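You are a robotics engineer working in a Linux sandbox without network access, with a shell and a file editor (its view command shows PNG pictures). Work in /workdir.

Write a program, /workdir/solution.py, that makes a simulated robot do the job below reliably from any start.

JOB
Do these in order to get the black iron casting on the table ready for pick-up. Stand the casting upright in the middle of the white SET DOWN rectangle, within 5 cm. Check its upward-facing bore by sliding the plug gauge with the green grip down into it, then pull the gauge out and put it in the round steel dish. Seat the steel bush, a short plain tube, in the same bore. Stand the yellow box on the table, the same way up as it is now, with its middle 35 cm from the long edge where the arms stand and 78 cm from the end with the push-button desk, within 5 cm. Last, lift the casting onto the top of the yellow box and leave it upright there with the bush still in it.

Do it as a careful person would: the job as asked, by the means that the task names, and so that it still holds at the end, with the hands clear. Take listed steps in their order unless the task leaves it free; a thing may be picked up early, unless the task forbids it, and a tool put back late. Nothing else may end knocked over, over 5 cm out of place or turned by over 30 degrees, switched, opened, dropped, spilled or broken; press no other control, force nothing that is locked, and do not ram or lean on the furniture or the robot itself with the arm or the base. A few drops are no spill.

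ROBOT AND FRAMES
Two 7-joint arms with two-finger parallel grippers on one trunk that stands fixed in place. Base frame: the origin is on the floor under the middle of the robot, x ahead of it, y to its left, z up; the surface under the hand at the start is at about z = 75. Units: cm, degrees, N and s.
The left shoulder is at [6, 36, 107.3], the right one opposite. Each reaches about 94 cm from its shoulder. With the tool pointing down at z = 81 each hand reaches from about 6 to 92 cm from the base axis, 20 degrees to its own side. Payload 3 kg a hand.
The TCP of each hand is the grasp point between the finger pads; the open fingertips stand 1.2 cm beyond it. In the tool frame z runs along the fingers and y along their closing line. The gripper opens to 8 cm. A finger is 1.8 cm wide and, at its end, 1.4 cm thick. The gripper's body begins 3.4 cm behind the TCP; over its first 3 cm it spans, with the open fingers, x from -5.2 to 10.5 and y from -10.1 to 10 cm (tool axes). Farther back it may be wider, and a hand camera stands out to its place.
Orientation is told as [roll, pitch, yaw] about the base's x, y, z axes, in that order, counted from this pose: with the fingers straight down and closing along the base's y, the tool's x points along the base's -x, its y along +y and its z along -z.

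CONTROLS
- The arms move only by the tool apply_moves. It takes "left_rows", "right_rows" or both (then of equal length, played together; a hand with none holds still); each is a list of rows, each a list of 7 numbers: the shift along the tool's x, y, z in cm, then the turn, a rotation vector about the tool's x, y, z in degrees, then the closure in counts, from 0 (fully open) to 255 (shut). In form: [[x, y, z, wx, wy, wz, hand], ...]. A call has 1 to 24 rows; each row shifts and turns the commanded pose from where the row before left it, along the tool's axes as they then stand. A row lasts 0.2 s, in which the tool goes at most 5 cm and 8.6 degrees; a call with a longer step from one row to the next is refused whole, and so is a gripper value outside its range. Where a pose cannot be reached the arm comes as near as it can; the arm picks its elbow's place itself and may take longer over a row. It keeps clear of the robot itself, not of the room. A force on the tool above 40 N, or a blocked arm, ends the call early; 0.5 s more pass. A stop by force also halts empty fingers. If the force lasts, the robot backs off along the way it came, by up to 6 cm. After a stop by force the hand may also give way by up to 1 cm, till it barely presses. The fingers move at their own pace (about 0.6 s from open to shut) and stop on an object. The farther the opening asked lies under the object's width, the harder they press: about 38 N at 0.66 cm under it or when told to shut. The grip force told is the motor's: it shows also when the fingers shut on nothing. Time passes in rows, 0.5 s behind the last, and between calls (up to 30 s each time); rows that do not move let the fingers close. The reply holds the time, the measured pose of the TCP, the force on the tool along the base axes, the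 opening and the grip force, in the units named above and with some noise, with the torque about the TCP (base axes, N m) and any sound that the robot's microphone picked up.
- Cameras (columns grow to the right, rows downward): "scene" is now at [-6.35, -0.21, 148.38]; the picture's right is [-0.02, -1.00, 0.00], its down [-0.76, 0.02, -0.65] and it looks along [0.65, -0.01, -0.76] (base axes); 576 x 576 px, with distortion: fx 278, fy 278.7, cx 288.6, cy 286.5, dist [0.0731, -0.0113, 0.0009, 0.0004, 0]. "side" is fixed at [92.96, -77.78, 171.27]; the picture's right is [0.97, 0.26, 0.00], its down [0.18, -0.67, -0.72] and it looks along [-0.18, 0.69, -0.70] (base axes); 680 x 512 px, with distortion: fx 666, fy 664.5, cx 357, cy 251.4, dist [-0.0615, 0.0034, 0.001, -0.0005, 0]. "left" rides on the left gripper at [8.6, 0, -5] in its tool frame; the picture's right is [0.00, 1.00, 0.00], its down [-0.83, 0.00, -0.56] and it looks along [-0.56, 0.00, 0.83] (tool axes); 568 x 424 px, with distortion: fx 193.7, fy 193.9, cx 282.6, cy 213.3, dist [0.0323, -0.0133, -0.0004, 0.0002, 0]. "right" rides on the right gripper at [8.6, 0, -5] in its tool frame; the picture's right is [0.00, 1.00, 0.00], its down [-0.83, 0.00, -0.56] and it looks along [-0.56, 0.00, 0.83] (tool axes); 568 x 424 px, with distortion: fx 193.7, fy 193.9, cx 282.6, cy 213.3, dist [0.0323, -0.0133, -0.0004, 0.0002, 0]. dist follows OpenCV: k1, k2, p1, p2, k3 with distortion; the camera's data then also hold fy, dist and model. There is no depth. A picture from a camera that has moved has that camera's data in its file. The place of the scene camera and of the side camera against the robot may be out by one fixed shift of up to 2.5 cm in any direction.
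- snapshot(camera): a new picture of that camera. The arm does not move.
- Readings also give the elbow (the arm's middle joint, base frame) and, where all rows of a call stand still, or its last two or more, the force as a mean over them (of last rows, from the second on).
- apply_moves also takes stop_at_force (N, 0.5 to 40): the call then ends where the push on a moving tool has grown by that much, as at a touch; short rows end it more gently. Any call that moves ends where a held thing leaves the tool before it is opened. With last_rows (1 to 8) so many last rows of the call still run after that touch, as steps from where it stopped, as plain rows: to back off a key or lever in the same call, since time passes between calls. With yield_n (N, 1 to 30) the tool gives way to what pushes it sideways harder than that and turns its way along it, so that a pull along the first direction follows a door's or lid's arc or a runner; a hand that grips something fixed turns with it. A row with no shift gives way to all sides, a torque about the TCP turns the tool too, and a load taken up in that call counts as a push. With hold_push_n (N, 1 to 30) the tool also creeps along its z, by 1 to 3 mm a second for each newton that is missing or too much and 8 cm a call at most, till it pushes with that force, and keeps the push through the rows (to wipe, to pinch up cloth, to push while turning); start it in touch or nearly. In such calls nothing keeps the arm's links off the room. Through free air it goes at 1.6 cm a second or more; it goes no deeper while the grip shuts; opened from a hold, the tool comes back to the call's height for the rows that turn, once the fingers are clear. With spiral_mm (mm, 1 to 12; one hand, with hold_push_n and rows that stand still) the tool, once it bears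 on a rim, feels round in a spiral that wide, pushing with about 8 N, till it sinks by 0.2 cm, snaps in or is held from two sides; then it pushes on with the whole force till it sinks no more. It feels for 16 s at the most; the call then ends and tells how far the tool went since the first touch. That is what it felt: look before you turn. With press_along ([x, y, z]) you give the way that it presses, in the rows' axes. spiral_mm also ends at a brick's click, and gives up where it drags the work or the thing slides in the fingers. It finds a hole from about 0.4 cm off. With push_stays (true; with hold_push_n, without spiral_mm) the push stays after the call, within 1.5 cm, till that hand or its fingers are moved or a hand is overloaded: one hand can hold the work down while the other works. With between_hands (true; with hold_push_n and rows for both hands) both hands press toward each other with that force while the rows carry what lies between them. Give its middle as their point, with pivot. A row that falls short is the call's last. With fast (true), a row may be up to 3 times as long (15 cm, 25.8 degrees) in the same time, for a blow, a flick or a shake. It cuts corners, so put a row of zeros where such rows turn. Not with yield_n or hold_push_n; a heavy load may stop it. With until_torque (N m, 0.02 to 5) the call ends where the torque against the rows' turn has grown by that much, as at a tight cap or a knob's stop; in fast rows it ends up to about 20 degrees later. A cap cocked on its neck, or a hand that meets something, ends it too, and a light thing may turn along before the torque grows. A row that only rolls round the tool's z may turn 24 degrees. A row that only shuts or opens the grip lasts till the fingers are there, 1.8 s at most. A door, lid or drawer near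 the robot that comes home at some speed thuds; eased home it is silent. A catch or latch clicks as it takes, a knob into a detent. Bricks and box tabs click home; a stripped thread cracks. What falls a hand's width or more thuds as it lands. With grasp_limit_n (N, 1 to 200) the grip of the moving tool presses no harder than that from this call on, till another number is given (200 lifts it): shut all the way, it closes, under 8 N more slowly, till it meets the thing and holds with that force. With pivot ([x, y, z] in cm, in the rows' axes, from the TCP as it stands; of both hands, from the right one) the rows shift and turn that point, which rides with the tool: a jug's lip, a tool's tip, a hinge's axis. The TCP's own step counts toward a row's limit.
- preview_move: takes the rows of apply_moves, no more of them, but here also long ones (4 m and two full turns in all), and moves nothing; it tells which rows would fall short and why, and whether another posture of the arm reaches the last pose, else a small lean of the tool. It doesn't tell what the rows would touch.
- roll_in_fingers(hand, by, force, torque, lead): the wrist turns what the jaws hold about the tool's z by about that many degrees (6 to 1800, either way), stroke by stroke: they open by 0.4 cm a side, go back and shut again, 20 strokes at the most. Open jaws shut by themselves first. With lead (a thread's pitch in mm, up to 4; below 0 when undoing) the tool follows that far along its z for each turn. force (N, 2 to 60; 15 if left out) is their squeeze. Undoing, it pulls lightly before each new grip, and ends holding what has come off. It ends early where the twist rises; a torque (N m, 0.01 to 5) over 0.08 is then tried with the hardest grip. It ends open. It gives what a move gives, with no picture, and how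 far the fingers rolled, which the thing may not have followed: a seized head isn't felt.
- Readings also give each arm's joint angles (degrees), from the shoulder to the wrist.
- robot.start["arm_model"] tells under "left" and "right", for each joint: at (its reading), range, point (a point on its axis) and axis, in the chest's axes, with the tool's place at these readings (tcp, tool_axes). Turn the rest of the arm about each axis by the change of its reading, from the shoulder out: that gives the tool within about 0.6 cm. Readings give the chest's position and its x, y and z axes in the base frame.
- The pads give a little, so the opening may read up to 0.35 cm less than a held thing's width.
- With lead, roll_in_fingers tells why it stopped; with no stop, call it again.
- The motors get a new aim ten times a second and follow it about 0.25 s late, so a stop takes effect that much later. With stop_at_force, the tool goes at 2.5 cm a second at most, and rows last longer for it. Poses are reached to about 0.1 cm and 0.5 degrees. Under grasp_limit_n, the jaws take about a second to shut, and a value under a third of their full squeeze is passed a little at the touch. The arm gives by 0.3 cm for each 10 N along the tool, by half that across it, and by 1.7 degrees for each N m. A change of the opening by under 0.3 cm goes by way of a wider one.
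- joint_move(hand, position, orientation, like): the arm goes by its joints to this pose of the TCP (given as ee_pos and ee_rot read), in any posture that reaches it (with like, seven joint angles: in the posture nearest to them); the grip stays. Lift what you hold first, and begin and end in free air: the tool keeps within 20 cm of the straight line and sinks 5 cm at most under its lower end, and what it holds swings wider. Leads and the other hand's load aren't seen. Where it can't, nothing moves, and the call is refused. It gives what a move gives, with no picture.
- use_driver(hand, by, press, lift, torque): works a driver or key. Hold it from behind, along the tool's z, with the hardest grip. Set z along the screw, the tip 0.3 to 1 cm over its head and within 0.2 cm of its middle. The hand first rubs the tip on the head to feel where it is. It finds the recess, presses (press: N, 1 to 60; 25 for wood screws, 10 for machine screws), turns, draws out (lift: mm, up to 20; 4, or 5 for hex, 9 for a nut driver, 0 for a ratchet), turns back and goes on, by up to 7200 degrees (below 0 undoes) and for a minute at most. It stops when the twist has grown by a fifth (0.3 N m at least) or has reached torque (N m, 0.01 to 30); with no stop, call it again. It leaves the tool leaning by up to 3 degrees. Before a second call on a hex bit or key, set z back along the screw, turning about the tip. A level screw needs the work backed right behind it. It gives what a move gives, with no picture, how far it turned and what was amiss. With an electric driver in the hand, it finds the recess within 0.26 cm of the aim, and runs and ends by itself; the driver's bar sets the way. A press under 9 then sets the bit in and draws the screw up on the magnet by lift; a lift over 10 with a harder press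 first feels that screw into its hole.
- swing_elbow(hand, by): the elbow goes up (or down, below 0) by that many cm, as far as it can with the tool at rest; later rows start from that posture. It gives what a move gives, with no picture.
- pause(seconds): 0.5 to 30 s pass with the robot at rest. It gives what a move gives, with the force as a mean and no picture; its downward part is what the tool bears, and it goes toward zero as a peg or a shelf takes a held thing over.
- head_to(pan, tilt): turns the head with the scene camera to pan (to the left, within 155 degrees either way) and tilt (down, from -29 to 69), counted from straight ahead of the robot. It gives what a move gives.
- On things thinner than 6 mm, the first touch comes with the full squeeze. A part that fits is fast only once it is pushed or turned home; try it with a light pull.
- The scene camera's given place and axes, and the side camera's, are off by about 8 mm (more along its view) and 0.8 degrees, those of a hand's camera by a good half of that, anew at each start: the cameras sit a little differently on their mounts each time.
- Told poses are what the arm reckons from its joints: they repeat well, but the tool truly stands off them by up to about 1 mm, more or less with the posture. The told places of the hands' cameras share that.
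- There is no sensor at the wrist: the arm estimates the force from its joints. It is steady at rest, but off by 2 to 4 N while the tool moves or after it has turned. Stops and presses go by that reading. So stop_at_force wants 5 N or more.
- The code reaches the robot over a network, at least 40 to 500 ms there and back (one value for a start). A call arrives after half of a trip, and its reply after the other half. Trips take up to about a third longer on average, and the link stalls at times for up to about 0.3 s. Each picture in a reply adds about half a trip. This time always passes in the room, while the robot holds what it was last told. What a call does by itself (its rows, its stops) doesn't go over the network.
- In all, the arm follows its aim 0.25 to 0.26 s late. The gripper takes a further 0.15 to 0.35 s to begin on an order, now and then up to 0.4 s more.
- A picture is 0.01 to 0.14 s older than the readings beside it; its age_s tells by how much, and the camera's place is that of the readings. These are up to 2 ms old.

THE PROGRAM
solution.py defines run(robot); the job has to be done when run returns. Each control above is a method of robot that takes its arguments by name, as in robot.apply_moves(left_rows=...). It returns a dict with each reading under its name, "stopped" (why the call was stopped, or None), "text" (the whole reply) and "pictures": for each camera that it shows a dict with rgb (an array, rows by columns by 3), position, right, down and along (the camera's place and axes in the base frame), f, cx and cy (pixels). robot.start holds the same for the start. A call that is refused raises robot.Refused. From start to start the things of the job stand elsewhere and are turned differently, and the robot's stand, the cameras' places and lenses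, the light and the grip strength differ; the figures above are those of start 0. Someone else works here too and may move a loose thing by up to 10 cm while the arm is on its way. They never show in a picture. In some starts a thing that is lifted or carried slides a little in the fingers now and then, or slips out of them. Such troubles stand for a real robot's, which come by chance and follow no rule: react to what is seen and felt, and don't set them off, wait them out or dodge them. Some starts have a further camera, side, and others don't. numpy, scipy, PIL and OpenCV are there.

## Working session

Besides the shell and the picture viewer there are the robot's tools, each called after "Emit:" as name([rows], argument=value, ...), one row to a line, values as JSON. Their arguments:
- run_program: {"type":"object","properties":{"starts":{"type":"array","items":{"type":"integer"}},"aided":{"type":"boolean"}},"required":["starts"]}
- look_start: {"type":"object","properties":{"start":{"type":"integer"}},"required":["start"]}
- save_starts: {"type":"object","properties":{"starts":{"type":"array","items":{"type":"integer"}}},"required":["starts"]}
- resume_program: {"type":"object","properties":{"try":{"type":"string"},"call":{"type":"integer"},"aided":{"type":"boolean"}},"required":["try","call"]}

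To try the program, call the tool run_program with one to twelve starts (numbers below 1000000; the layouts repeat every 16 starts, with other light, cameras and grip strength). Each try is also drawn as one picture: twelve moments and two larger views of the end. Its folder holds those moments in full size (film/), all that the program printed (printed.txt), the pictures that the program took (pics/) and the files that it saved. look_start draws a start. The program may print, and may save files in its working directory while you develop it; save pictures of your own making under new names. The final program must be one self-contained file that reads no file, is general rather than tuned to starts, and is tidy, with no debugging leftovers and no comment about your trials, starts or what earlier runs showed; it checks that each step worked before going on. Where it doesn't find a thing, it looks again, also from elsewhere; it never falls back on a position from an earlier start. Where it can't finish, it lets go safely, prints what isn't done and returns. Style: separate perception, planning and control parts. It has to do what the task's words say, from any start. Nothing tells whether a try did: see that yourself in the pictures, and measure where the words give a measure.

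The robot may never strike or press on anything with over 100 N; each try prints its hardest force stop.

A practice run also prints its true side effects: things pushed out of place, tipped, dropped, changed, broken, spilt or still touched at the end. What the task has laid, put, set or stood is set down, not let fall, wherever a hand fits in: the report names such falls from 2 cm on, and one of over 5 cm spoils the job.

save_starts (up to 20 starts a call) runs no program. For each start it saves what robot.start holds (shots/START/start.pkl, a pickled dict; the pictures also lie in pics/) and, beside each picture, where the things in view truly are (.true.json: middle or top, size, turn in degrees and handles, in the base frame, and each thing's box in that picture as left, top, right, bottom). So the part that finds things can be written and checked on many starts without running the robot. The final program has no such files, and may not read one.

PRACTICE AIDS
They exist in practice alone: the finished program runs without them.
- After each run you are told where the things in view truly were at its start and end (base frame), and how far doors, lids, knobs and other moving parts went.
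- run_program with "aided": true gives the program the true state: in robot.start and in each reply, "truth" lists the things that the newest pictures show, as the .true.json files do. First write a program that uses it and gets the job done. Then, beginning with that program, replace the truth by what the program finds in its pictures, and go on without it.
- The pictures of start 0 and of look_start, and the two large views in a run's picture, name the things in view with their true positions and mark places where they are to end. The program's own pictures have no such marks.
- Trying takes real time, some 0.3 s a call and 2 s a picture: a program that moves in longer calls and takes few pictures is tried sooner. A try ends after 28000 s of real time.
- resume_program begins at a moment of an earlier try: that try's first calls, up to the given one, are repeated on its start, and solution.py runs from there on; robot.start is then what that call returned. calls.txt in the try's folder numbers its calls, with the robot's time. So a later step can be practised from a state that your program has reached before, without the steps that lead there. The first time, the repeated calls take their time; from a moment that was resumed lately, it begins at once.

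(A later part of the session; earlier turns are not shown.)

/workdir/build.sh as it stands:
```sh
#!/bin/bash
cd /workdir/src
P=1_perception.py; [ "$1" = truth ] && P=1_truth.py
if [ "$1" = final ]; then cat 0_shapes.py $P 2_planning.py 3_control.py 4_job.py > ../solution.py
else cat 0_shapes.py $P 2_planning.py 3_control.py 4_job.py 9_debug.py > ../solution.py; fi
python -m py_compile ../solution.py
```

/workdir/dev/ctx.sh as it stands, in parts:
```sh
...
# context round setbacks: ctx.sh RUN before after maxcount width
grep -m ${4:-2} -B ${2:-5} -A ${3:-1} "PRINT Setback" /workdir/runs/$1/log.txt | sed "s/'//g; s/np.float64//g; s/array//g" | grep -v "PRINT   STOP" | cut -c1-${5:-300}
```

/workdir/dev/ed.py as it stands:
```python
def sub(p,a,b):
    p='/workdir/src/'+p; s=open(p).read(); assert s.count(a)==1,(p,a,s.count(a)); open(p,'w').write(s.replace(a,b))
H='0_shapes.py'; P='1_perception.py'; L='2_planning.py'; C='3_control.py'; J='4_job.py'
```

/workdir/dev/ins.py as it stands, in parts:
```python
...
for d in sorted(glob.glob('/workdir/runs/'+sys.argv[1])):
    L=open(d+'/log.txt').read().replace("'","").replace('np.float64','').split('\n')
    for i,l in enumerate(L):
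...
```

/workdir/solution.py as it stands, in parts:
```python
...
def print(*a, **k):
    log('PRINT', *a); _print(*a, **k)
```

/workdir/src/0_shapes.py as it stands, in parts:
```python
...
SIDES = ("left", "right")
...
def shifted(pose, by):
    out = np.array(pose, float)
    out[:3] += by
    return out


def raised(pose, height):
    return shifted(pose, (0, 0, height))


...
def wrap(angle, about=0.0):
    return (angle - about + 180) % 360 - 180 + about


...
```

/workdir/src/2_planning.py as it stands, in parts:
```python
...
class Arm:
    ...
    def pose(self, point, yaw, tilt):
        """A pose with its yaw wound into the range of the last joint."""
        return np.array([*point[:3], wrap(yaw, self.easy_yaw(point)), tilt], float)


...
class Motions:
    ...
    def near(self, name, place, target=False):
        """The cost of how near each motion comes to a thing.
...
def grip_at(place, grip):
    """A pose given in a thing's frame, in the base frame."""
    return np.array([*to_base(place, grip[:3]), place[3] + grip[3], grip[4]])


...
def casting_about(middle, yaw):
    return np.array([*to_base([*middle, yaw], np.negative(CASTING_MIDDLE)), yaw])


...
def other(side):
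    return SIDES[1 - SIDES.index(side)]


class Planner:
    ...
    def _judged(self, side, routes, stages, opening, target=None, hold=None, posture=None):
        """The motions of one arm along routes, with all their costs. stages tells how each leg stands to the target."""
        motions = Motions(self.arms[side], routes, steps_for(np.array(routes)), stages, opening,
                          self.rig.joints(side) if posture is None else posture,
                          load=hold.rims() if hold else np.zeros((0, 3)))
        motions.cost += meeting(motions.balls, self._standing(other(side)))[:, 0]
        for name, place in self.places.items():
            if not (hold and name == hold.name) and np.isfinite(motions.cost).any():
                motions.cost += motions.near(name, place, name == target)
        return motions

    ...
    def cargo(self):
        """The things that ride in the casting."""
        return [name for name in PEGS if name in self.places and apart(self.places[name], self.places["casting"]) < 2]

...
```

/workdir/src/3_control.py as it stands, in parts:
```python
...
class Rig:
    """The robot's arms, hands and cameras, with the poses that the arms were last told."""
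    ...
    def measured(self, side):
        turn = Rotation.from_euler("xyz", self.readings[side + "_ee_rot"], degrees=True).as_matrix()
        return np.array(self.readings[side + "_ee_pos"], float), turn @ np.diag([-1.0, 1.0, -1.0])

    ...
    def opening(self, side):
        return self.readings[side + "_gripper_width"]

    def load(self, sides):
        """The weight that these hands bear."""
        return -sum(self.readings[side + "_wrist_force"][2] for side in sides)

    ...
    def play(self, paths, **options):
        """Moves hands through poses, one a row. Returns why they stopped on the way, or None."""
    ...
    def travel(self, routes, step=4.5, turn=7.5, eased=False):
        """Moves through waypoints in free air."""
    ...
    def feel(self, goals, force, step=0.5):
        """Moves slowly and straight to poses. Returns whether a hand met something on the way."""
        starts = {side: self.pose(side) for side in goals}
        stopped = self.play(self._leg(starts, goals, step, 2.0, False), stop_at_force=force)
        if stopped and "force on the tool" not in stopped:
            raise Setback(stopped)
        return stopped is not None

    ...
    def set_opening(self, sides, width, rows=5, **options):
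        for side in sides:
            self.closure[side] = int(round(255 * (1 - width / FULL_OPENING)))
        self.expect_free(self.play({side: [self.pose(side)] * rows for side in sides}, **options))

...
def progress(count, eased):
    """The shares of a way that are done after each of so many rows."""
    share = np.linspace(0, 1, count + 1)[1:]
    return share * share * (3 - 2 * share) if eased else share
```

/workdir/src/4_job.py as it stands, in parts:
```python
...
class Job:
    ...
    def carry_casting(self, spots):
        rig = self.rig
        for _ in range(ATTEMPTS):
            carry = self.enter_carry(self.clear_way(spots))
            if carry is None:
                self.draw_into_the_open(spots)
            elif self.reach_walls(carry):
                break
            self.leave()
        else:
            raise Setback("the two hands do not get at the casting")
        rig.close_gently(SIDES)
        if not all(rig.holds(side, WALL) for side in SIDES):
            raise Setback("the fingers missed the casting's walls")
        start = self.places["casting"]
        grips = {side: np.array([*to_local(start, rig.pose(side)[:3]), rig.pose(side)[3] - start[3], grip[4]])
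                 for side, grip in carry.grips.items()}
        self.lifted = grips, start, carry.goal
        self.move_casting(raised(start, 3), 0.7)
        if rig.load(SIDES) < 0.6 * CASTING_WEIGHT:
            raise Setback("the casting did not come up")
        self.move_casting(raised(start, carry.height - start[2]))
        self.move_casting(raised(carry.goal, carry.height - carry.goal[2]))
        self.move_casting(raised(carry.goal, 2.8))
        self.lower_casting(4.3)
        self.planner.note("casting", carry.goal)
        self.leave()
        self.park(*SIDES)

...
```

```bash
cd /workdir/dev; python - <<'E'
from ed import *
sub(L,'''        for name, place in self.places.items():
            if not (hold and name == hold.name) and np.isfinite(motions.cost).any():
                motions.cost += motions.near(name, place, name == target)
''','''        targets = [target, *self.cargo()] if target == "casting" else [target]
        for name, place in self.places.items():
            if not (hold and name == hold.name) and np.isfinite(motions.cost).any():
                motions.cost += motions.near(name, place, name in targets)
''')
E
cd ..; ./build.sh; awk 'length>120{print FILENAME": "FNR": "length}' src/[0-4]_[spcj]*.py; sed -n 118,135p runs/034_start105/calls.txt | cut -c1-120
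```

```text
src/4_job.py: 470: 122
src/4_job.py: 474: 121
118 181.4 s apply_moves
119 185.7 s apply_moves
120 186.5 s apply_moves
121 188.7 s apply_moves
122 190.8 s apply_moves
123 192.8 s apply_moves
124 193.9 s apply_moves
125 195.5 s apply_moves
126 198.4 s apply_moves
127 198.7 s preview_move
128 200.5 s apply_moves
129 202.3 s joint_move
130 202.5 s preview_move
131 206.5 s apply_moves
132 208.4 s joint_move
133 208.6 s preview_move
134 212.5 s apply_moves
135 212.6 s snapshot
```

Emit:
resume_program(try="034_start105", call=132)

```text
start 105: the program ran to its end; ended at 2976 s after 1739 calls; force stops 24, the hardest at 40 N; side effects: none; picture: runs/035_start105/film.png
truly, at the start (base frame, cm): iron casting middle [36.9, -3.8, 79.9], turned 178.0 degrees; fixture table set-down area top [56.0, 22.0, 75.0], turned 180.0 degrees; plug gauge middle [45.7, 19.5, 80.2], turned -179.0 degrees; bore top [40.4, -3.5, 76.2], turned 178.0 degrees; steel parts dish middle [38.4, 41.8, 77.1], turned -133.0 degrees; steel bush middle [54.3, -3.5, 77.6], turned -121.0 degrees; yellow box middle [68.0, -19.1, 85.8], turned 0.0 degrees; fixture table top [78.0, 8.0, 75.0], turned 180.0 degrees
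truly, at the end (base frame, cm): iron casting middle [38.0, -8.6, 79.9], turned 57.0 degrees; fixture table set-down area top [56.0, 22.0, 75.0], turned 180.0 degrees; plug gauge middle [45.7, 27.5, 80.2], turned -164.0 degrees; bore top [36.4, -11.8, 76.2], turned 57.0 degrees; steel parts dish middle [38.4, 41.8, 77.1], turned -133.0 degrees; steel bush middle [54.3, -3.5, 77.6], turned -121.0 degrees; yellow box middle [68.0, -19.1, 85.8], turned 0.0 degrees; fixture table top [78.0, 8.0, 75.0], turned 180.0 degrees; outer green start button middle [52.5, 53.7, 81.8], slid to -0.0 (shut 0.0, open 0.4); blue reset button middle [58.5, 53.7, 81.8], slid to -0.0 (shut 0.0, open 0.4); red emergency stop middle [65.5, 53.7, 83.6], slid to 0.0 (shut 0.0, open 0.8)
truly, parts that move: outer green start button slides from 0 (shut) to 4 (open) mm: -0 at the start, -0 to -0 on the way, -0 at the end; blue reset button slides from 0 (shut) to 4 (open) mm: -0 at the start, -0 to -0 on the way, -0 at the end; red emergency stop slides from 0 (shut) to 8 (open) mm: 0 at the start, 0 to 0 on the way, 0 at the end; power switch turns from 0 (shut) to 90 (open) degrees: 90 at the start, 90 to 90 on the way, 90 at the end
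d its limit at 40 N (the readings are from after the stop); th
  STOP t1596 casting_to_area
Setback: stopped in row 3 (left hand): the force on the tool passed its limit at 40 N (the readings are from after the stop); the
  STOP t1691 casting_to_area
Setback: stopped in row 1 (right hand): the force on the tool passed its limit at 40 N (the readings are from after the stop); th
  STOP t1792 casting_to_area
Setback: stopped in row 5 (left hand): the held thing left the tool; the commanded pose is now the measured one
  STOP t1888 casting_to_area
Setback: stopped in row 5 (right hand): the force on the tool passed its limit at 40 N (the readings are from after the stop); th
  STOP t1990 casting_to_area
Setback: stopped in row 8 (right hand): the force on the tool passed its limit at 40 N (the readings are from after the stop); th
  STOP t2087 casting_to_area
Setback: stopped in row 3 (right hand): the force on the tool passed its limit at 40 N (the readings are from after the stop); th
  STOP t2186 casting_to_area
Setback: stopped in row 7 (left hand): the held thing left the tool; the commanded pose is now the measured one
  STOP t2289 casting_to_area
Setback: stopped in row 3 (right hand): the force on the tool passed its limit at 40 N (the readings are from after the stop); th
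  STOP t2385 casting_to_area
Setback: stopped in row 7 (right hand): the force on the tool passed its limit at 40 N (the readings are from after the stop); th
  STOP t2484 casting_to_area
Setback: stopped in row 5 (right hand): the force on the tool passed its limit at 40 N (the readings are from after the stop); th
Setback: the casting did not come up
  STOP t2580 casting_to_area
  STOP t2675 casting_to_area
Setback: stopped in row 1 (right hand): the force on the tool passed its limit at 40 N (the readings are from after the stop); th
  STOP t2769 casting_to_area
Setback: stopped in row 4 (right hand): the force on the tool passed its limit at 40 N (the readings are from after the stop); th
  STOP t2864 casting_to_area
Setback: stopped in row 7 (right hand): the force on the tool passed its limit at 40 N (the readings are from after the stop); th
  STOP t2963 casting_to_area
Setback: stopped in row 2 (right hand): the force on the tool passed its limit at 40 N (the readings are from after the stop); th
Not done: standing the casting in the rectangle; checking the bore; putting the gauge in the dish; seating the bush; standing the box in its place; lifting the casting onto the box
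```

```bash
cd /workdir; L=runs/035_start105/log.txt; n=$(grep -n "^open_place" $L | head -1 | cut -d: -f1); sed -n "$((n)),$((n+16))p" $L | grep -v confirmed | sed "s/'//g; s/np.float64//g; s/array//g; s/q, \[[^]]*\]//g" | cut -c1-200; echo; grep -E " move_casting|likeliest \['casting', 'casting'\] -> \([12]" $L | sed "s/'//g; s/q, \[[^]]*\]//g; s/the commanded pose.*//; s/(the readings are.*//; s/move_casting//; s/the force on the tool passed its limit at//; s/likeliest .casting, casting. ->//" | cut -c1-230 | head -60
```

```text
open_place [] -> [ 43.35 -22.09  75.    93.25] (3.3s)
slides [casting] -> (2.3, (right, ([ -0.3,   4.5,   8.4, 180. , -42. ]), 1.75)) (0.2s)
   t415 set_opening (r, [42.01, -44.02, 113.04], [40.0, 0.0], F, [-3, 1, -1], w, 3.8, 0, ) 
   t419 travel (r, [51.81, -43.1, 90.1], [-62.0, -42.0], F, [-5, 2, -1], w, 3.8, 0, ) 
likeliest [casting, casting] -> (0.67, ([ 52.87, -35.53,  75.  , 119.93])) (0.2s)
   t421 travel (r, [50.6, -40.65, 86.77], [-60.0, -42.0], F, [-6, 0, -1], w, 3.8, 0, ) 
   t423 feel (r, [49.11, -37.97, 83.41], [-60.0, -42.0], F, [1, 0, -1], w, 3.8, 0, ) 
   t425 set_opening (r, [49.07, -38.02, 83.42], [-60.0, -42.0], F, [-1, 0, 0], w, 1.6, 20, ) 
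   t430 travel (r, [39.12, -22.91, 83.41], [-87.0, -42.0], F, [5, -7, 0], w, 1.6, 20, ) 
   t432 set_opening (r, [39.11, -22.91, 83.41], [-87.0, -42.0], F, [2, 0, 0], w, 3.8, 0, ) 
   t434 travel (r, [39.22, -28.69, 90.14], [-87.0, -42.0], F, [1, 3, -2], w, 3.8, 0, ) 
   t440 travel (r, [42.06, -43.91, 113.03], [40.0, 0.0], F, [2, 1, 0], w, 3.8, 0, ) 
   t440 swing right [ 42. -44. 113.  40.   0.] [  5 -35 -15 142  -9  72 -44] -> [  2 -35 -12 142  -7  72 -46] 0.9s
   t443 travel (r, [43.01, -22.66, 96.61], [60.0, -4.0], F, [4, 1, 3], w, 3.8, 0, ) 

 (1.68, array([ 50.33, -21.71,  75.  , 139.06])) (2.0s)
   t334  (l, [49.21, -16.07, 81.68], [318.0, 28.0], F, [2, -4, -16], w, 1.91, 20, ) (r, [47.63, -25.45, 86.16], [139.0, 20.0], F, [-5, 3, -18], w, 1.6, 20, ) 
   t336  (l, [49.15, -15.99, 92.66], [318.0, 28.0], F, [2, -8, -18], w, 1.87, 20, ) (r, [47.71, -25.49, 96.6], [139.0, 20.0], F, [-4, 3, -18], w, 1.58, 20, ) 
   t337  (l, [49.65, -14.62, 93.63], [316.0, 29.0], F, [-1, -2, 0], w, 0.0, 14, ) (r, [47.51, -23.88, 96.29], [136.0, 20.0], F, [-2, 1, 0], w, 0.0, 15, ) stopped in row 5 (right hand):  40 N 
 (1.4, array([ 52.77, -35.39,  75.  , 118.25])) (2.1s)
 (1.06, array([ 43.71, -22.53,  75.  ,  91.99])) (0.2s)
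   t480  (l, [47.03, -17.39, 82.0], [272.0, 22.0], F, [0, -3, -16], w, 1.87, 20, ) (r, [39.1, -22.94, 86.09], [92.0, 28.0], F, [-1, 2, -18], w, 1.6, 20, ) 
   t482  (l, [47.31, -17.46, 85.12], [272.0, 22.0], F, [-2, -3, 2], w, 0.0, 15, ) (r, [39.01, -22.95, 87.95], [92.0, 28.0], F, [-3, 0, -1], w, 0.04, 0, ) stopped in row 4 (right hand):  40 N 
 (1.69, array([ 42.63, -23.56,  75.  ,  86.58])) (1.9s)
   t578  (l, [46.32, -19.24, 81.65], [267.0, 22.0], F, [0, -4, -18], w, 1.91, 20, ) (r, [38.02, -23.89, 86.33], [87.0, 28.0], F, [1, 5, -18], w, 1.6, 20, ) 
   t581  (l, [46.6, -19.06, 93.56], [267.0, 22.0], F, [-2, 0, -2], w, 0.0, 14, ) (r, [38.02, -23.86, 96.52], [87.0, 28.0], F, [0, 2, 1], w, 0.0, 16, ) stopped in row 7 (left hand): the held thing left the tool; 
 (1.26, array([ 31.58, -35.94,  75.  ,  65.7 ])) (2.0s)
 (1.05, array([ 41.09, -22.68,  75.  ,  91.62])) (0.1s)
   t716  (l, [44.43, -17.9, 82.08], [270.0, 28.0], F, [10, 2, -21], w, 1.89, 20, ) (r, [36.35, -23.07, 86.1], [90.0, 20.0], F, [-7, -2, -11], w, 1.6, 20, ) 
   t717  (l, [44.49, -18.13, 86.35], [271.0, 29.0], F, [0, -1, 1], w, 0.0, 15, ) (r, [36.33, -22.95, 89.15], [90.0, 20.0], F, [0, -1, -3], w, 0.0, 15, ) stopped in row 4 (right hand):  40 N 
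 (1.62, array([ 38.76, -25.58,  75.  ,  77.42])) (2.0s)
 (1.05, array([ 38.7 , -21.08,  75.  ,  77.93])) (0.1s)
   t854  (l, [43.09, -17.0, 81.98], [257.0, 28.0], F, [6, -4, -18], w, 1.91, 20, ) (r, [34.04, -20.37, 85.95], [78.0, 14.0], F, [-15, 3, -3], w, 1.58, 20, ) 
   t855  (l, [43.1, -16.99, 82.43], [257.0, 28.0], F, [-1, -1, 0], w, 0.85, 0, ) (r, [33.8, -20.45, 85.6], [77.0, 14.0], F, [-7, -3, -15], w, 1.6, 17, ) stopped in row 2 (right hand):  40 N 
 (1.72, array([ 38.33, -21.18,  75.  ,  77.26])) (2.0s)
   t952  (l, [42.61, -17.37, 81.38], [257.0, 28.0], F, [3, -5, -15], w, 1.91, 20, ) (r, [33.62, -20.36, 85.24], [78.0, 20.0], F, [-1, 1, -17], w, 1.6, 20, ) stopped in row 7 (right hand):  40 N 
 (1.75, array([ 38.22, -20.98,  75.  ,  76.65])) (2.1s)
   t1055  (l, [42.72, -17.08, 81.45], [256.0, 22.0], F, [2, -9, -18], w, 1.91, 20, ) (r, [33.6, -20.31, 85.87], [77.0, 20.0], F, [1, 6, -18], w, 1.6, 20, ) 
   t1057  (l, [42.79, -17.04, 92.53], [256.0, 22.0], F, [-1, -8, -14], w, 1.89, 20, ) (r, [33.69, -20.38, 96.67], [77.0, 20.0], F, [2, 5, -20], w, 1.6, 20, ) 
   t1059  (l, [43.27, -16.05, 92.88], [257.0, 22.0], F, [1, -2, 0], w, 0.0, 16, ) (r, [34.03, -19.55, 96.61], [77.0, 20.0], F, [3, 1, -2], w, 0.0, 15, ) stopped in row 4 (right hand):  40 N 
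 (1.19, array([ 27.14, -30.37,  75.  ,  68.21])) (2.4s)
 (1.2, array([ 27.17, -30.36,  75.  ,  68.41])) (2.1s)
 (1.21, array([ 27.19, -30.38,  75.  ,  68.47])) (2.2s)
 (1.19, array([ 35.21, -16.99,  75.  ,  69.21])) (0.1s)
   t1363  (l, [39.82, -13.82, 82.03], [248.0, 28.0], F, [-4, -5, -13], w, 1.93, 19, ) (r, [30.38, -15.67, 86.38], [69.0, 14.0], F, [3, 8, -20], w, 1.6, 20, ) 
   t1364  (l, [39.82, -13.85, 82.53], [248.0, 28.0], F, [-3, -5, -16], w, 1.93, 20, ) (r, [30.34, -15.75, 86.9], [69.0, 14.0], F, [1, 5, -18], w, 1.6, 20, ) 
   t1366  (l, [42.22, -9.81, 82.96], [247.0, 28.0], F, [0, 0, 0], w, 0.0, 16, ) (r, [32.4, -12.04, 87.34], [67.0, 14.0], F, [1, 2, -2], w, 0.0, 16, ) stopped in row 7 (left hand): the held thing left the tool; 
 (1.93, array([ 36.32, -13.84,  75.  ,  68.67])) (2.1s)
   t1461  (l, [41.09, -10.93, 81.94], [248.0, 28.0], F, [-2, -6, -18], w, 1.91, 20, ) (r, [31.71, -12.61, 86.43], [69.0, 14.0], F, [2, 7, -16], w, 1.6, 20, ) 
   t1464  (l, [41.36, -10.82, 93.06], [248.0, 28.0], F, [0, 0, 0], w, 0.0, 15, ) (r, [31.83, -12.74, 96.57], [68.0, 14.0], F, [0, -1, 1], w, 0.0, 15, ) stopped in row 7 (right hand):  40 N 
 (1.15, array([ 23.39, -21.09,  75.  ,  58.12])) (1.5s)
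 (1.05, array([ 38.37, -13.9 ,  75.  ,  82.89])) (0.1s)
   t1595  (l, [42.34, -9.48, 82.3], [262.0, 22.0], F, [2, -4, -14], w, 1.91, 20, ) (r, [33.63, -13.56, 86.41], [83.0, 28.0], F, [-2, 2, -17], w, 1.6, 20, ) 
   t1596  (l, [42.29, -9.57, 83.91], [263.0, 22.0], F, [0, 1, 0], w, 0.85, 0, ) (r, [33.6, -13.56, 87.84], [83.0, 28.0], F, [-2, -2, -4], w, 0.0, 16, ) stopped in row 3 (left hand):  40 N 
 (1.88, array([ 37.08, -15.32,  75.  ,  74.15])) (1.4s)
   t1689  (l, [41.49, -11.88, 82.21], [254.0, 28.0], F, [0, -6, -20], w, 1.91, 21, ) (r, [32.37, -14.57, 86.46], [74.0, 20.0], F, [-3, 5, -14], w, 1.6, 20, ) 
   t1691  (l, [41.94, -11.74, 83.22], [254.0, 28.0], F, [2, 0, 1], w, 0.0, 15, ) (r, [32.32, -14.81, 86.91], [74.0, 20.0], F, [-3, 0, -2], w, 0.0, 16, ) stopped in row 1 (right hand):  40 N 
 (1.84, array([ 36.58, -16.03,  75.  ,  73.95])) (2.1s)
   t1790  (l, [41.24, -12.5, 82.18], [254.0, 28.0], F, [-2, 1, -9], w, 1.91, 21, ) (r, [32.01, -15.07, 85.95], [74.0, 20.0], F, [3, 3, -20], w, 1.6, 20, ) 
   t1791  (l, [41.18, -12.62, 82.77], [254.0, 28.0], F, [-2, -5, -18], w, 1.89, 20, ) (r, [31.99, -15.08, 86.47], [74.0, 20.0], F, [-1, 1, -17], w, 1.6, 20, ) 
   t1792  (l, [42.53, -10.52, 83.42], [253.0, 28.0], F, [-1, 0, 1], w, 0.0, 16, ) (r, [33.26, -12.75, 86.74], [73.0, 20.0], F, [0, 0, -2], w, 0.0, 16, ) stopped in row 5 (left hand): the held thing left the tool; 
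 (1.93, array([ 37.33, -14.41,  75.  ,  72.82])) (2.1s)
   t1888  (l, [41.87, -11.06, 79.72], [252.0, 22.0], F, [2, -1, -5], w, 1.91, 20, ) (r, [32.55, -13.54, 84.03], [73.0, 20.0], F, [4, 0, -18], w, 1.6, 20, ) stopped in row 5 (right hand):  40 N 
 (1.92, array([ 37.09, -14.49,  75.  ,  72.09])) (1.6s)
   t1987  (l, [41.68, -11.24, 81.59], [251.0, 22.0], F, [-4, -6, -15], w, 1.91, 20, ) (r, [32.44, -13.51, 86.39], [72.0, 20.0], F, [3, 4, -18], w, 1.6, 20, ) 
   t1988  (l, [41.68, -11.18, 82.07], [251.0, 22.0], F, [-2, -8, -16], w, 1.91, 20, ) (r, [32.42, -13.48, 86.85], [72.0, 20.0], F, [0, 6, -18], w, 1.6, 20, ) 
   t1990  (l, [45.53, -4.92, 83.11], [249.0, 22.0], F, [-2, -1, 0], w, 0.0, 16, ) (r, [35.75, -7.49, 87.17], [69.0, 20.0], F, [3, 0, -2], w, 0.0, 15, ) stopped in row 8 (right hand):  40 N 
 (2.03, array([39.56, -9.16, 75.  , 67.33])) (1.8s)
   t2085  (l, [44.37, -6.47, 81.92], [246.0, 28.0], F, [0, -8, -16], w, 1.93, 20, ) (r, [35.02, -7.84, 86.37], [67.0, 20.0], F, [-2, 5, -17], w, 1.6, 19, ) 
   t2086  (l, [44.41, -6.36, 82.25], [246.0, 28.0], F, [-3, -7, -14], w, 1.91, 20, ) (r, [35.01, -7.81, 86.75], [67.0, 20.0], F, [1, 7, -20], w, 1.6, 19, ) 
   t2087  (l, [44.49, -6.17, 82.41], [246.0, 28.0], F, [1, 0, -1], w, 0.0, 14, ) (r, [35.08, -7.83, 86.76], [67.0, 20.0], F, [-1, 1, -2], w, 0.0, 15, ) stopped in row 3 (right hand):  40 N 
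 (2.04, array([38.94, -9.83, 75.  , 66.25])) (1.9s)
   t2186  (l, [43.99, -7.06, 82.31], [246.0, 28.0], F, [2, 0, 0], w, 0.0, 14, ) (r, [34.23, -8.58, 85.52], [66.0, 20.0], F, [-6, -1, -12], w, 1.6, 20, ) stopped in row 7 (left hand): the held thing left the tool; 
 (2.04, array([ 38.52, -10.33,  75.  ,  65.07])) (2.1s)
   t2289  (l, [43.54, -7.66, 79.31], [245.0, 28.0], F, [-2, 0, 2], w, 1.91, 20, ) (r, [34.03, -8.73, 83.39], [65.0, 20.0], F, [-2, 0, 1], w, 1.6, 20, ) stopped in row 3 (right hand):  40 N 
```

```bash
cd /workdir; awk '$2>470 && $2<484' runs/035_start105/calls.txt; cat > dev/hold_test.py <<'E'

def run(robot):
    rig=Rig(robot); rig.closure=dict.fromkeys(SIDES,255)
    def show(tag):
        r=rig.readings; got=robot.snapshot(camera='right'); t=[t for t in got.get('truth',[]) if t['name']=='iron casting']
        print('%s t%.1f'%(tag,r['clock']),*['%s z%.2f F%s T%s w%.2f g%.0f'%(h[0],r[h+'_ee_pos'][2],np.round(r[h+'_wrist_force']).astype(int).tolist(),np.round(r[h+'_torque'],1).tolist(),r[h+'_gripper_width'],r[h+'_finger_force']) for h in SIDES],t and (t[0]['centre'],t[0]['tilt']),(r.get('stopped') or '')[:70])
    show('start')
    for k in range(4):
        s=rig.play({h:[raised(rig.pose(h),d) for d in (0.1,0.3,0.5)] for h in SIDES}); show('up')
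    for k in range(8):
        s=rig.play({h:[rig.pose(h)]*8 for h in SIDES}); show('hold')
E
cat src/0_shapes.py src/1_perception.py src/2_planning.py src/3_control.py dev/hold_test.py > solution.py
```

```text
292 471.1 s apply_moves
293 475.3 s apply_moves
294 476.1 s apply_moves
295 478.4 s apply_moves
296 480.4 s apply_moves
297 481.7 s apply_moves
298 483.4 s apply_moves
```

Emit:
resume_program(try="035_start105", call=295, aided=true)

```text
start 105: the program ran to its end; ended at 504 s after 25 calls; force stops 1, the hardest at 40 N; side effects: casting is still touched; casting was dropped, not set down; iron casting was let fall 11 cm into its place; picture: runs/036_start105/film.png
truly, at the start (base frame, cm): iron casting middle [36.9, -3.8, 79.9], turned 178.0 degrees; fixture table set-down area top [56.0, 22.0, 75.0], turned 180.0 degrees; plug gauge middle [45.7, 19.5, 80.2], turned -179.0 degrees; bore top [40.4, -3.5, 76.2], turned 178.0 degrees; steel parts dish middle [38.4, 41.8, 77.1], turned -133.0 degrees; steel bush middle [54.3, -3.5, 77.6], turned -121.0 degrees; yellow box middle [68.0, -19.1, 85.8], turned 0.0 degrees; fixture table top [78.0, 8.0, 75.0], turned 180.0 degrees
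truly, at the end (base frame, cm): iron casting middle [43.2, -19.1, 80.7], turned 92.0 degrees; fixture table set-down area top [56.0, 22.0, 75.0], turned 180.0 degrees; plug gauge middle [45.7, 27.5, 80.2], turned -164.0 degrees; bore top [43.8, -23.0, 77.4], turned 92.0 degrees; steel parts dish middle [38.4, 41.8, 77.1], turned -133.0 degrees; steel bush middle [54.3, -3.5, 77.6], turned -121.0 degrees; yellow box middle [68.0, -19.1, 85.8], turned 0.0 degrees; fixture table top [78.0, 8.0, 75.0], turned 180.0 degrees; washer middle [70.0, -4.6, 75.1], turned 180.0 degrees; marker pen middle [80.5, -4.1, 75.9], turned 176.0 degrees; spanner middle [78.5, 1.0, 75.4], turned -177.0 degrees; sponge middle [81.5, 8.4, 76.6]
truly, parts that move: outer green start button slides from 0 (shut) to 4 (open) mm: -0 at the start, -0 to -0 on the way, -0 at the end; blue reset button slides from 0 (shut) to 4 (open) mm: -0 at the start, -0 to -0 on the way, -0 at the end; red emergency stop slides from 0 (shut) to 8 (open) mm: 0 at the start, 0 to 0 on the way, 0 at the end; power switch turns from 0 (shut) to 90 (open) degrees: 90 at the start, 90 to 90 on the way, 90 at the end
start t478.4 l z79.20 F[-2, 0, 1] T[-0.3, -0.3, 0.5] w1.91 g20 r z83.46 F[-2, 0, 0] T[0.0, -0.1, -0.2] w1.60 g20 ([43.2, -18.9, 79.9], 0) 
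up t479.8 l z79.22 F[-1, -1, -10] T[0.0, -0.1, 0.4] w1.91 g20 r z83.50 F[-3, 1, -16] T[-0.0, -0.2, -0.4] w1.60 g20 ([43.1, -18.9, 80.0], 0) 
up t481.2 l z79.72 F[0, -1, -18] T[0.1, -0.4, 0.3] w1.91 g20 r z84.09 F[-2, 0, -14] T[-0.1, -0.4, -0.2] w1.60 g20 ([43.2, -19.0, 80.3], 3) 
up t482.6 l z80.35 F[2, -4, -16] T[0.0, 0.0, 0.4] w1.91 g21 r z84.60 F[0, 3, -16] T[0.1, -0.0, -0.1] w1.60 g20 ([43.2, -19.1, 80.6], 5) 
up t484.1 l z80.84 F[-2, -4, -13] T[0.1, -0.3, 0.5] w1.91 g20 r z85.05 F[0, 2, -19] T[0.1, -0.1, 0.0] w1.60 g20 ([43.2, -19.1, 80.8], 6) 
hold t486.5 l z80.85 F[-1, -4, -13] T[0.2, -0.2, 0.4] w1.91 g20 r z85.05 F[0, 2, -19] T[0.2, -0.0, -0.0] w1.60 g20 ([43.2, -19.1, 80.7], 6) 
hold t488.9 l z80.85 F[-1, -4, -12] T[0.2, -0.2, 0.4] w1.91 g20 r z85.05 F[0, 2, -19] T[0.2, -0.0, -0.1] w1.60 g20 ([43.2, -19.1, 80.7], 6) 
hold t491.4 l z80.85 F[-1, -4, -13] T[0.2, -0.2, 0.4] w1.91 g20 r z85.05 F[0, 2, -19] T[0.3, -0.1, -0.0] w1.60 g20 ([43.2, -19.1, 80.7], 6) 
hold t493.8 l z80.85 F[-1, -4, -13] T[0.1, -0.3, 0.4] w1.91 g20 r z85.05 F[-1, 2, -19] T[0.2, -0.1, -0.1] w1.60 g20 ([43.2, -19.1, 80.7], 6) 
hold t496.2 l z80.85 F[-1, -4, -12] T[0.1, -0.2, 0.4] w1.91 g20 r z85.05 F[0, 2, -19] T[0.3, -0.0, -0.1] w1.60 g20 ([43.2, -19.1, 80.7], 6) 
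hold t498.6 l z80.85 F[-1, -4, -12] T[0.1, -0.2, 0.5] w1.91 g20 r z85.05 F[0, 2, -19] T[0.3, -0.0, -0.1] w1.60 g20 ([43.2, -19.1, 80.7], 6) 
hold t501.0 l z80.85 F[-1, -4, -12] T[0.2, -0.2, 0.4] w1.91 g20 r z85.05 F[-1, 2, -19] T[0.3, -0.1, -0.1] w1.60 g20 ([43.2, -19.1, 80.7], 6) 
hold t503.4 l z80.85 F[-1, -4, -12] T[0.2, -0.2, 0.4] w1.91 g20 r z85.05 F[-1, 2, -19] T[0.2, -0.1, -0.1] w1.60 g20 ([43.2, -19.1, 80.7], 6)
```

```bash
cd /workdir; python - <<'E'
s=open('dev/hold_test.py').read()
s=s[:s.index("    show('start')")]+'''    for k in range(4):
        s=rig.play({h:[raised(rig.pose(h),d) for d in (0.1,0.3,0.5)] for h in SIDES})
    for k in range(5):
        s=rig.play({h:[raised(rig.pose(h),d) for d in (0.1,0.3,0.5)] for h in SIDES}); show('up')
    for k in range(2):
        s=rig.play({h:[rig.pose(h)]*8 for h in SIDES}); show('hold')
    for step in (0.5,1.0,1.6,2.4):
        for sign in (1,-1):
            s=rig.play({h:[shifted(rig.pose(h),(0,sign*8*d,0)) for d in progress(int(np.ceil(1.5*8/step)),True)] for h in SIDES}); show('move %.1f'%step)
'''
open('dev/hold_test.py','w').write(s)
E
cat src/0_shapes.py src/1_perception.py src/2_planning.py src/3_control.py dev/hold_test.py > solution.py
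```

```text
(no output)
```

Emit:
resume_program(try="035_start105", call=295, aided=true)

```text
start 105: the program ran to its end; ended at 522 s after 34 calls; force stops 0; side effects: casting was dropped, not set down; iron casting was let fall 11 cm into its place; picture: runs/037_start105/film.png
truly, at the start (base frame, cm): iron casting middle [36.9, -3.8, 79.9], turned 178.0 degrees; fixture table set-down area top [56.0, 22.0, 75.0], turned 180.0 degrees; plug gauge middle [45.7, 19.5, 80.2], turned -179.0 degrees; bore top [40.4, -3.5, 76.2], turned 178.0 degrees; steel parts dish middle [38.4, 41.8, 77.1], turned -133.0 degrees; steel bush middle [54.3, -3.5, 77.6], turned -121.0 degrees; yellow box middle [68.0, -19.1, 85.8], turned 0.0 degrees; fixture table top [78.0, 8.0, 75.0], turned 180.0 degrees
truly, at the end (base frame, cm): iron casting middle [43.2, -19.7, 79.9], turned 92.0 degrees; fixture table set-down area top [56.0, 22.0, 75.0], turned 180.0 degrees; plug gauge middle [45.7, 27.5, 80.2], turned -164.0 degrees; steel parts dish middle [38.4, 41.8, 77.1], turned -133.0 degrees; steel bush middle [54.3, -3.5, 77.6], turned -121.0 degrees; yellow box middle [68.0, -19.1, 85.8], turned 0.0 degrees; fixture table top [78.0, 8.0, 75.0], turned 180.0 degrees; washer middle [70.0, -4.6, 75.1], turned 180.0 degrees; marker pen middle [80.5, -4.1, 75.9], turned 176.0 degrees; spanner middle [78.5, 1.0, 75.4], turned -177.0 degrees; sponge middle [81.5, 8.4, 76.6]
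up t485.1 l z81.44 F[-2, -4, -11] T[0.2, -0.2, 0.3] w1.91 g20 r z85.52 F[-1, 3, -20] T[0.2, -0.2, -0.2] w1.60 g20 ([43.1, -19.3, 80.9], 8) 
up t486.9 l z82.65 F[-1, -1, 2] T[0.2, -0.2, 0.1] w0.00 g16 r z86.28 F[-3, -3, 8] T[-0.0, 0.1, -0.1] w0.00 g16 ([43.2, -19.7, 79.9], 0) stopped in row 3 (left hand): the held thing left the tool; the comman
up t488.3 l z83.07 F[0, -1, 1] T[-0.0, -0.2, 0.0] w0.00 g15 r z86.45 F[-1, 0, -4] T[0.2, -0.1, -0.2] w0.00 g16 ([43.2, -19.7, 79.9], 0) 
up t489.8 l z83.60 F[-1, -1, 1] T[-0.1, -0.2, 0.1] w0.00 g16 r z86.96 F[-2, 0, -1] T[-0.1, -0.2, -0.1] w0.00 g15 ([43.2, -19.7, 79.9], 0) 
up t491.2 l z84.09 F[-2, -2, 0] T[0.0, -0.2, 0.1] w0.00 g15 r z87.46 F[0, 1, -3] T[0.0, -0.1, -0.1] w0.00 g16 ([43.2, -19.7, 79.9], 0) 
hold t493.6 l z84.09 F[-2, 0, 0] T[-0.1, -0.3, 0.1] w0.00 g16 r z87.45 F[-1, 1, -3] T[0.0, -0.2, -0.1] w0.00 g16 ([43.2, -19.7, 79.9], 0) 
hold t496.0 l z84.09 F[-2, 0, 1] T[-0.0, -0.2, 0.1] w0.00 g15 r z87.45 F[0, 0, -4] T[0.1, -0.1, -0.1] w0.00 g16 ([43.2, -19.7, 79.9], 0) 
move 0.5 t501.6 l z84.09 F[-2, -1, 1] T[0.1, -0.4, 0.1] w0.00 g15 r z87.45 F[-1, -1, -1] T[0.1, -0.1, -0.2] w0.00 g16 ([43.2, -19.7, 79.9], 0) 
move 0.5 t507.2 l z84.08 F[-3, -1, 4] T[0.1, -0.2, 0.1] w0.00 g15 r z87.49 F[-1, 1, 0] T[-0.2, -0.1, -0.2] w0.00 g16 ([43.2, -19.7, 79.9], 0) 
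move 1.0 t510.4 l z84.09 F[0, -2, 3] T[0.4, -0.2, 0.1] w0.00 g15 r z87.44 F[0, -2, -1] T[0.2, -0.1, -0.0] w0.00 g16 ([43.2, -19.7, 79.9], 0) 
move 1.0 t513.6 l z84.08 F[0, -1, 3] T[0.2, 0.0, 0.1] w0.00 g16 r z87.51 F[0, 2, -2] T[-0.1, -0.0, -0.1] w0.00 g16 ([43.2, -19.7, 79.9], 0) 
move 1.6 t516.0 l z84.09 F[-2, 0, 2] T[0.1, -0.2, 0.3] w0.00 g16 r z87.45 F[0, 0, -1] T[0.1, -0.1, -0.1] w0.00 g16 ([43.2, -19.7, 79.9], 0) 
move 1.6 t518.5 l z84.08 F[-1, -1, 0] T[-0.0, -0.2, 0.1] w0.00 g15 r z87.55 F[-2, 3, 0] T[-0.3, -0.2, -0.2] w0.00 g16 ([43.2, -19.7, 79.9], 0) 
move 2.4 t520.2 l z84.16 F[-1, -2, 2] T[0.3, -0.1, 0.2] w0.00 g15 r z87.45 F[-2, 0, 0] T[0.0, -0.2, -0.3] w0.00 g15 ([43.2, -19.7, 79.9], 0) 
move 2.4 t522.1 l z84.11 F[0, 0, 1] T[0.0, 0.1, 0.1] w0.00 g15 r z87.53 F[-2, 4, 0] T[-0.4, -0.2, -0.1] w0.00 g16 ([43.2, -19.7, 79.9], 0)
```

```bash
cd /workdir; cat > dev/grip_test.py <<'E'

def run(robot):
    rig=Rig(robot); rig.closure=dict.fromkeys(SIDES,134)
    def truth():
        T={}
        for cam in ('right','left'):
            T.update({t['name']:t for t in robot.snapshot(camera=cam).get('truth',[])})
            if 'bore' in T and 'iron casting' in T: break
        return T['iron casting'],T.get('bore')
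    def place():
        c,b=truth(); p=casting_about([*c['centre'][:2],75],c['yaw'])
        return p
    yaw0={h:rig.pose(h)[3] for h in SIDES}
    for tall,low,limit in CONFIGS:
        p=place(); poses={}
        for h,g in (('right',(tall[0],4.5,tall[1],0,tall[2])),('left',(low[0],-3.5,low[1],180,low[2]))):
            q=grip_at(p,np.array(g,float)); q[3]=wrap(q[3],yaw0[h]); poses[h]=q
        try:
            rig.travel({h:[raised(poses[h],4)] for h in SIDES},step=1.5)
            if rig.feel(poses,9): print('met')
            for lim in (7,limit):
                rig.set_opening(SIDES,0,rows=8,grasp_limit_n=lim)
                rig.travel({h:[shifted(rig.pose(h),rig.aim[h][1][:,1]*(rig.aim[h][1][:,1]@(rig.measured(h)[0]-rig.aim[h][0])))] for h in SIDES})
            z0={h:rig.measured(h)[0][2] for h in SIDES}; f0={h:rig.load([h]) for h in SIDES}; g=[(rig.opening(h),round(rig.readings[h+'_finger_force'])) for h in SIDES]
            s=rig.play({h:[raised(rig.pose(h),LIFT*d) for d in progress(8,True)] for h in SIDES})
            r=rig.readings; c,b=truth()
            print(tall,low,g,'rise hands %.2f %.2f'%tuple(rig.measured(h)[0][2]-z0[h] for h in SIDES),'mid %.1f'%(c['centre'][2]-79.9),'bore %.1f'%(b['top'][2]-76.2) if b else '','tilt',c['tilt'],'low/tall %.0f %.0f'%tuple(rig.load([h])-f0[h] for h in SIDES),(s or '')[18:60])
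            rig.feel({h:raised(rig.pose(h),-LIFT) for h in SIDES},12)
        except Setback as e: print(str(e)[:70])
        rig.set_opening(SIDES,3.6,grasp_limit_n=200)
        rig.travel({h:[raised(poses[h],4)] for h in SIDES},step=1.5)
LIFT=2.2
CONFIGS=[((x,8.4,28),(lx,4.2,22),200) for x,lx in ((-0.3,5),(0.7,5),(-0.3,6),(0.7,6),(1.5,6),(-0.3,4),(1.5,4))]
E
cat > dev/gt.sh <<'E'
cd /workdir; cat src/0_shapes.py src/1_perception.py src/2_planning.py src/3_control.py dev/grip_test.py > solution.py
E
bash dev/gt.sh
```

```text
(no output)
```

Emit:
resume_program(try="035_start105", call=292, aided=true)

```text
start 105: the program ran to its end; ended at 601 s after 77 calls; force stops 4, the hardest at 40 N; side effects: casting was dropped, not set down; iron casting was let fall 11 cm into its place; picture: runs/038_start105/film.png
truly, at the start (base frame, cm): iron casting middle [36.9, -3.8, 79.9], turned 178.0 degrees; fixture table set-down area top [56.0, 22.0, 75.0], turned 180.0 degrees; plug gauge middle [45.7, 19.5, 80.2], turned -179.0 degrees; bore top [40.4, -3.5, 76.2], turned 178.0 degrees; steel parts dish middle [38.4, 41.8, 77.1], turned -133.0 degrees; steel bush middle [54.3, -3.5, 77.6], turned -121.0 degrees; yellow box middle [68.0, -19.1, 85.8], turned 0.0 degrees; fixture table top [78.0, 8.0, 75.0], turned 180.0 degrees
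truly, at the end (base frame, cm): iron casting middle [43.1, -18.8, 79.9], turned 92.0 degrees; fixture table set-down area top [56.0, 22.0, 75.0], turned 180.0 degrees; plug gauge middle [45.7, 27.5, 80.2], turned -164.0 degrees; bore top [43.6, -22.2, 76.2], turned 92.0 degrees; steel parts dish middle [38.4, 41.8, 77.1], turned -133.0 degrees; steel bush middle [54.3, -3.5, 77.6], turned -121.0 degrees; yellow box middle [68.0, -19.1, 85.8], turned 0.0 degrees; fixture table top [78.0, 8.0, 75.0], turned 180.0 degrees; washer middle [70.0, -4.6, 75.1], turned 180.0 degrees; marker pen middle [80.5, -4.1, 75.9], turned 176.0 degrees; spanner middle [78.5, 1.0, 75.4], turned -177.0 degrees; sponge middle [81.5, 8.4, 76.6]
truly, parts that move: outer green start button slides from 0 (shut) to 4 (open) mm: -0 at the start, -0 to -0 on the way, -0 at the end; blue reset button slides from 0 (shut) to 4 (open) mm: -0 at the start, -0 to -0 on the way, -0 at the end; red emergency stop slides from 0 (shut) to 8 (open) mm: 0 at the start, 0 to 0 on the way, 0 at the end; power switch turns from 0 (shut) to 90 (open) degrees: 90 at the start, 90 to 90 on the way, 90 at the end
(-0.3, 8.4, 28) (5, 4.2, 22) [(1.91, 20), (1.6, 20)] rise hands 2.12 2.22 mid 2.0 bore 2.1 tilt 2 low/tall 17 17 
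(0.7, 8.4, 28) (5, 4.2, 22) [(1.91, 18), (1.6, 20)] rise hands 1.54 2.10 mid 1.5 bore 1.7 tilt 4 low/tall 14 20 right hand): the force on the tool passed 
(-0.3, 8.4, 28) (6, 4.2, 22) [(2.09, 20), (1.6, 20)] rise hands 2.07 1.68 mid 0.9 bore 1.1 tilt 5 low/tall 15 20 
(0.7, 8.4, 28) (6, 4.2, 22) [(2.05, 20), (1.6, 20)] rise hands 0.73 0.53 mid 0.2 bore 0.3 tilt 1 low/tall 14 18 right hand): the force on the tool passed 
(1.5, 8.4, 28) (6, 4.2, 22) [(2.09, 20), (1.6, 20)] rise hands 1.74 1.68 mid 1.1 bore 1.0 tilt 1 low/tall 13 20 
(-0.3, 8.4, 28) (4, 4.2, 22) [(1.91, 18), (1.6, 20)] rise hands 1.59 1.74 mid 0.9 bore 1.3 tilt 7 low/tall 16 19 
(1.5, 8.4, 28) (4, 4.2, 22) [(1.91, 20), (1.6, 20)] rise hands 1.67 1.85 mid 1.7 bore 1.7 tilt 2 low/tall 20 18
```

```bash
cd /workdir; for s in 102 107; do grep -m1 -B1 -E "set_opening.*'w', 1\.[69]" runs/034_start$s/log.txt | sed "s/'//g" | cut -c1-250; done; awk '$2>60 && $2<110' runs/034_start107/calls.txt | tr '\n' ';'; python - <<'E'
s=open('dev/grip_test.py').read()
s=s.replace("    for tall,low,limit in CONFIGS:","    T=max(SIDES,key=lambda h:rig.pose(h)[2]); ORDER=(other(T),T)\n    for tall,low,limit in CONFIGS:")
s=s.replace("(('right',(tall","((T,(tall").replace("('left',(low","(other(T),(low")
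s=s.replace("round(rig.readings[h+'_finger_force'])) for h in SIDES]","round(rig.readings[h+'_finger_force'])) for h in ORDER]").replace("-z0[h] for h in SIDES)","-z0[h] for h in ORDER)").replace("-f0[h] for h in SIDES)","-f0[h] for h in ORDER)")
s=s[:s.index('CONFIGS=[')]+"CONFIGS=[((-0.3,8.4,28),(5,4.2,22),g) for g in (200,22,20,20,18,18,16,14)]\n"
open('dev/grip_test.py','w').write(s)
E
bash dev/gt.sh
```

```text
   t103 feel (l, [47.1, -2.54, 83.37], [270.0, 42.0], F, [1, -2, -1], w, 3.81, 0, q, [29, 24, 11, 128, 90, 27, -136]) (r, [39.13, -8.1, 79.26], [451.0, 28.0], F, [-1, -1, -1], w, 3.8, 0, q, [38, 18, 4, 145, 94, 20, -141]) 
   t108 set_opening (l, [47.18, -2.49, 83.38], [270.0, 42.0], F, [4, -2, 0], w, 1.61, 7, q, [29, 24, 11, 128, 91, 27, -136]) (r, [39.12, -8.1, 79.27], [451.0, 28.0], F, [-2, -1, 0], w, 1.92, 7, q, [38, 18, 4, 145, 94, 20, -141]) 
   t77 feel (l, [54.04, -1.63, 83.33], [265.0, 20.0], F, [1, 1, -1], w, 3.83, 0, q, [-5, 37, 40, 121, -12, 21, -58]) (r, [45.43, -5.97, 79.22], [444.0, 22.0], F, [-1, 2, 1], w, 3.8, 0, q, [-1, 29, 38, 143, 33, 1, -86]) 
   t81 set_opening (l, [54.0, -1.62, 83.32], [265.0, 20.0], F, [-2, 2, -2], w, 1.61, 9, q, [-5, 38, 40, 121, -12, 21, -58]) (r, [45.39, -5.97, 79.21], [444.0, 22.0], F, [-3, 1, 0], w, 1.9, 6, q, [-1, 29, 38, 143, 33, 1, -86]) 
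44 63.3 s joint_move;45 65.5 s joint_move;46 65.5 s preview_move;47 67.5 s apply_moves;48 69.2 s apply_moves;49 69.3 s snapshot;50 69.5 s snapshot;51 70.4 s apply_moves;52 72.8 s apply_moves;53 72.8 s snapshot;54 73.0 s snapshot;55 74.0 s apply_moves;56 76.8 s apply_moves;57 80.7 s apply_moves;58 81.5 s apply_moves;59 83.7 s apply_moves;60 85.7 s apply_moves;61 86.4 s apply_moves;62 90.2 s apply_moves;63 91.0 s apply_moves;64 92.8 s apply_moves;65 93.8 s apply_moves;66 94.8 s apply_moves;67 95.7 s apply_moves;68 96.7 s apply_moves;69 99.1 s apply_moves;70 102.1 s apply_moves;71 102.3 s preview_move;72 104.9 s apply_moves;73 106.5 s joint_move;74 106.6 s preview_move;75 108.2 s apply_moves;
```

Emit:
resume_program(try="034_start107", call=56, aided=true)

```text
start 107: the program ran to its end; ended at 218 s after 87 calls; force stops 1, the hardest at 40 N; side effects: none; picture: runs/039_start107/film.png
truly, at the start (base frame, cm): iron casting middle [49.4, -5.0, 79.9], turned -96.0 degrees; fixture table set-down area top [61.0, 17.0, 75.0], turned -180.0 degrees; plug gauge middle [39.8, 5.9, 80.2], turned 63.0 degrees; bore top [49.4, -1.5, 76.2], turned -96.0 degrees; steel parts dish middle [33.2, 25.6, 77.1], turned 96.0 degrees; steel bush middle [76.1, 1.4, 77.6], turned -154.0 degrees; yellow box middle [73.0, -27.2, 85.8], turned 0.0 degrees; fixture table top [83.0, 3.0, 75.0], turned -180.0 degrees
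truly, at the end (base frame, cm): iron casting middle [49.5, -4.6, 79.9], turned -96.0 degrees; fixture table set-down area top [61.0, 17.0, 75.0], turned -180.0 degrees; plug gauge middle [39.8, 5.9, 80.2], turned 63.0 degrees; bore top [49.5, -1.1, 76.2], turned -96.0 degrees; steel parts dish middle [33.2, 25.6, 77.1], turned 96.0 degrees; steel bush middle [76.1, 1.4, 77.6], turned -154.0 degrees; yellow box middle [73.0, -27.2, 85.8], turned 0.0 degrees; fixture table top [83.0, 3.0, 75.0], turned -180.0 degrees; washer middle [75.0, -12.7, 75.1], turned -180.0 degrees; spanner middle [83.5, -7.0, 75.4], turned -177.0 degrees; bush tray middle [82.5, 12.3, 76.1], turned -180.0 degrees; sponge middle [86.5, 0.3, 76.6]; marker pen middle [85.5, -12.2, 75.9], turned 176.0 degrees; nut middle [97.0, -5.7, 75.4], turned -170.0 degrees
truly, parts that move: outer green start button slides from 0 (shut) to 4 (open) mm: -0 at the start, -0 to -0 on the way, -0 at the end; blue reset button slides from 0 (shut) to 4 (open) mm: -0 at the start, -0 to -0 on the way, -0 at the end; red emergency stop slides from 0 (shut) to 8 (open) mm: 0 at the start, 0 to 0 on the way, 0 at the end
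(-0.3, 8.4, 28) (5, 4.2, 22) [(1.9, 28), (1.6, 30)] rise hands 2.26 2.18 mid 2.2 bore 2.2 tilt 1 low/tall 22 11 
(-0.3, 8.4, 28) (5, 4.2, 22) [(1.9, 18), (1.6, 19)] rise hands 1.86 1.79 mid 1.6 bore 1.7 tilt 2 low/tall 17 17 
(-0.3, 8.4, 28) (5, 4.2, 22) [(1.9, 19), (1.6, 18)] rise hands 2.13 1.31 mid 0.7 bore 1.0 tilt 5 low/tall 12 16 right hand): the force on the tool passed 
(-0.3, 8.4, 28) (5, 4.2, 22) [(1.9, 18), (1.6, 18)] rise hands 1.85 2.06 mid 1.6 bore 1.8 tilt 4 low/tall 16 19 
(-0.3, 8.4, 28) (5, 4.2, 22) [(1.9, 18), (1.6, 19)] rise hands 1.66 1.78 mid 1.5 bore 1.6 tilt 3 low/tall 15 17 
(-0.3, 8.4, 28) (5, 4.2, 22) [(1.9, 18), (1.6, 19)] rise hands 1.65 1.77 mid 1.5 bore 1.6 tilt 3 low/tall 19 16 
(-0.3, 8.4, 28) (5, 4.2, 22) [(1.9, 15), (1.6, 16)] rise hands 1.90 1.68 mid 0.6 bore 0.8 tilt 4 low/tall 14 18 
(-0.3, 8.4, 28) (5, 4.2, 22) [(1.9, 13), (1.6, 13)] rise hands 2.23 2.02 mid 0.0 bore 0.0 tilt 0 low/tall 2 8
```

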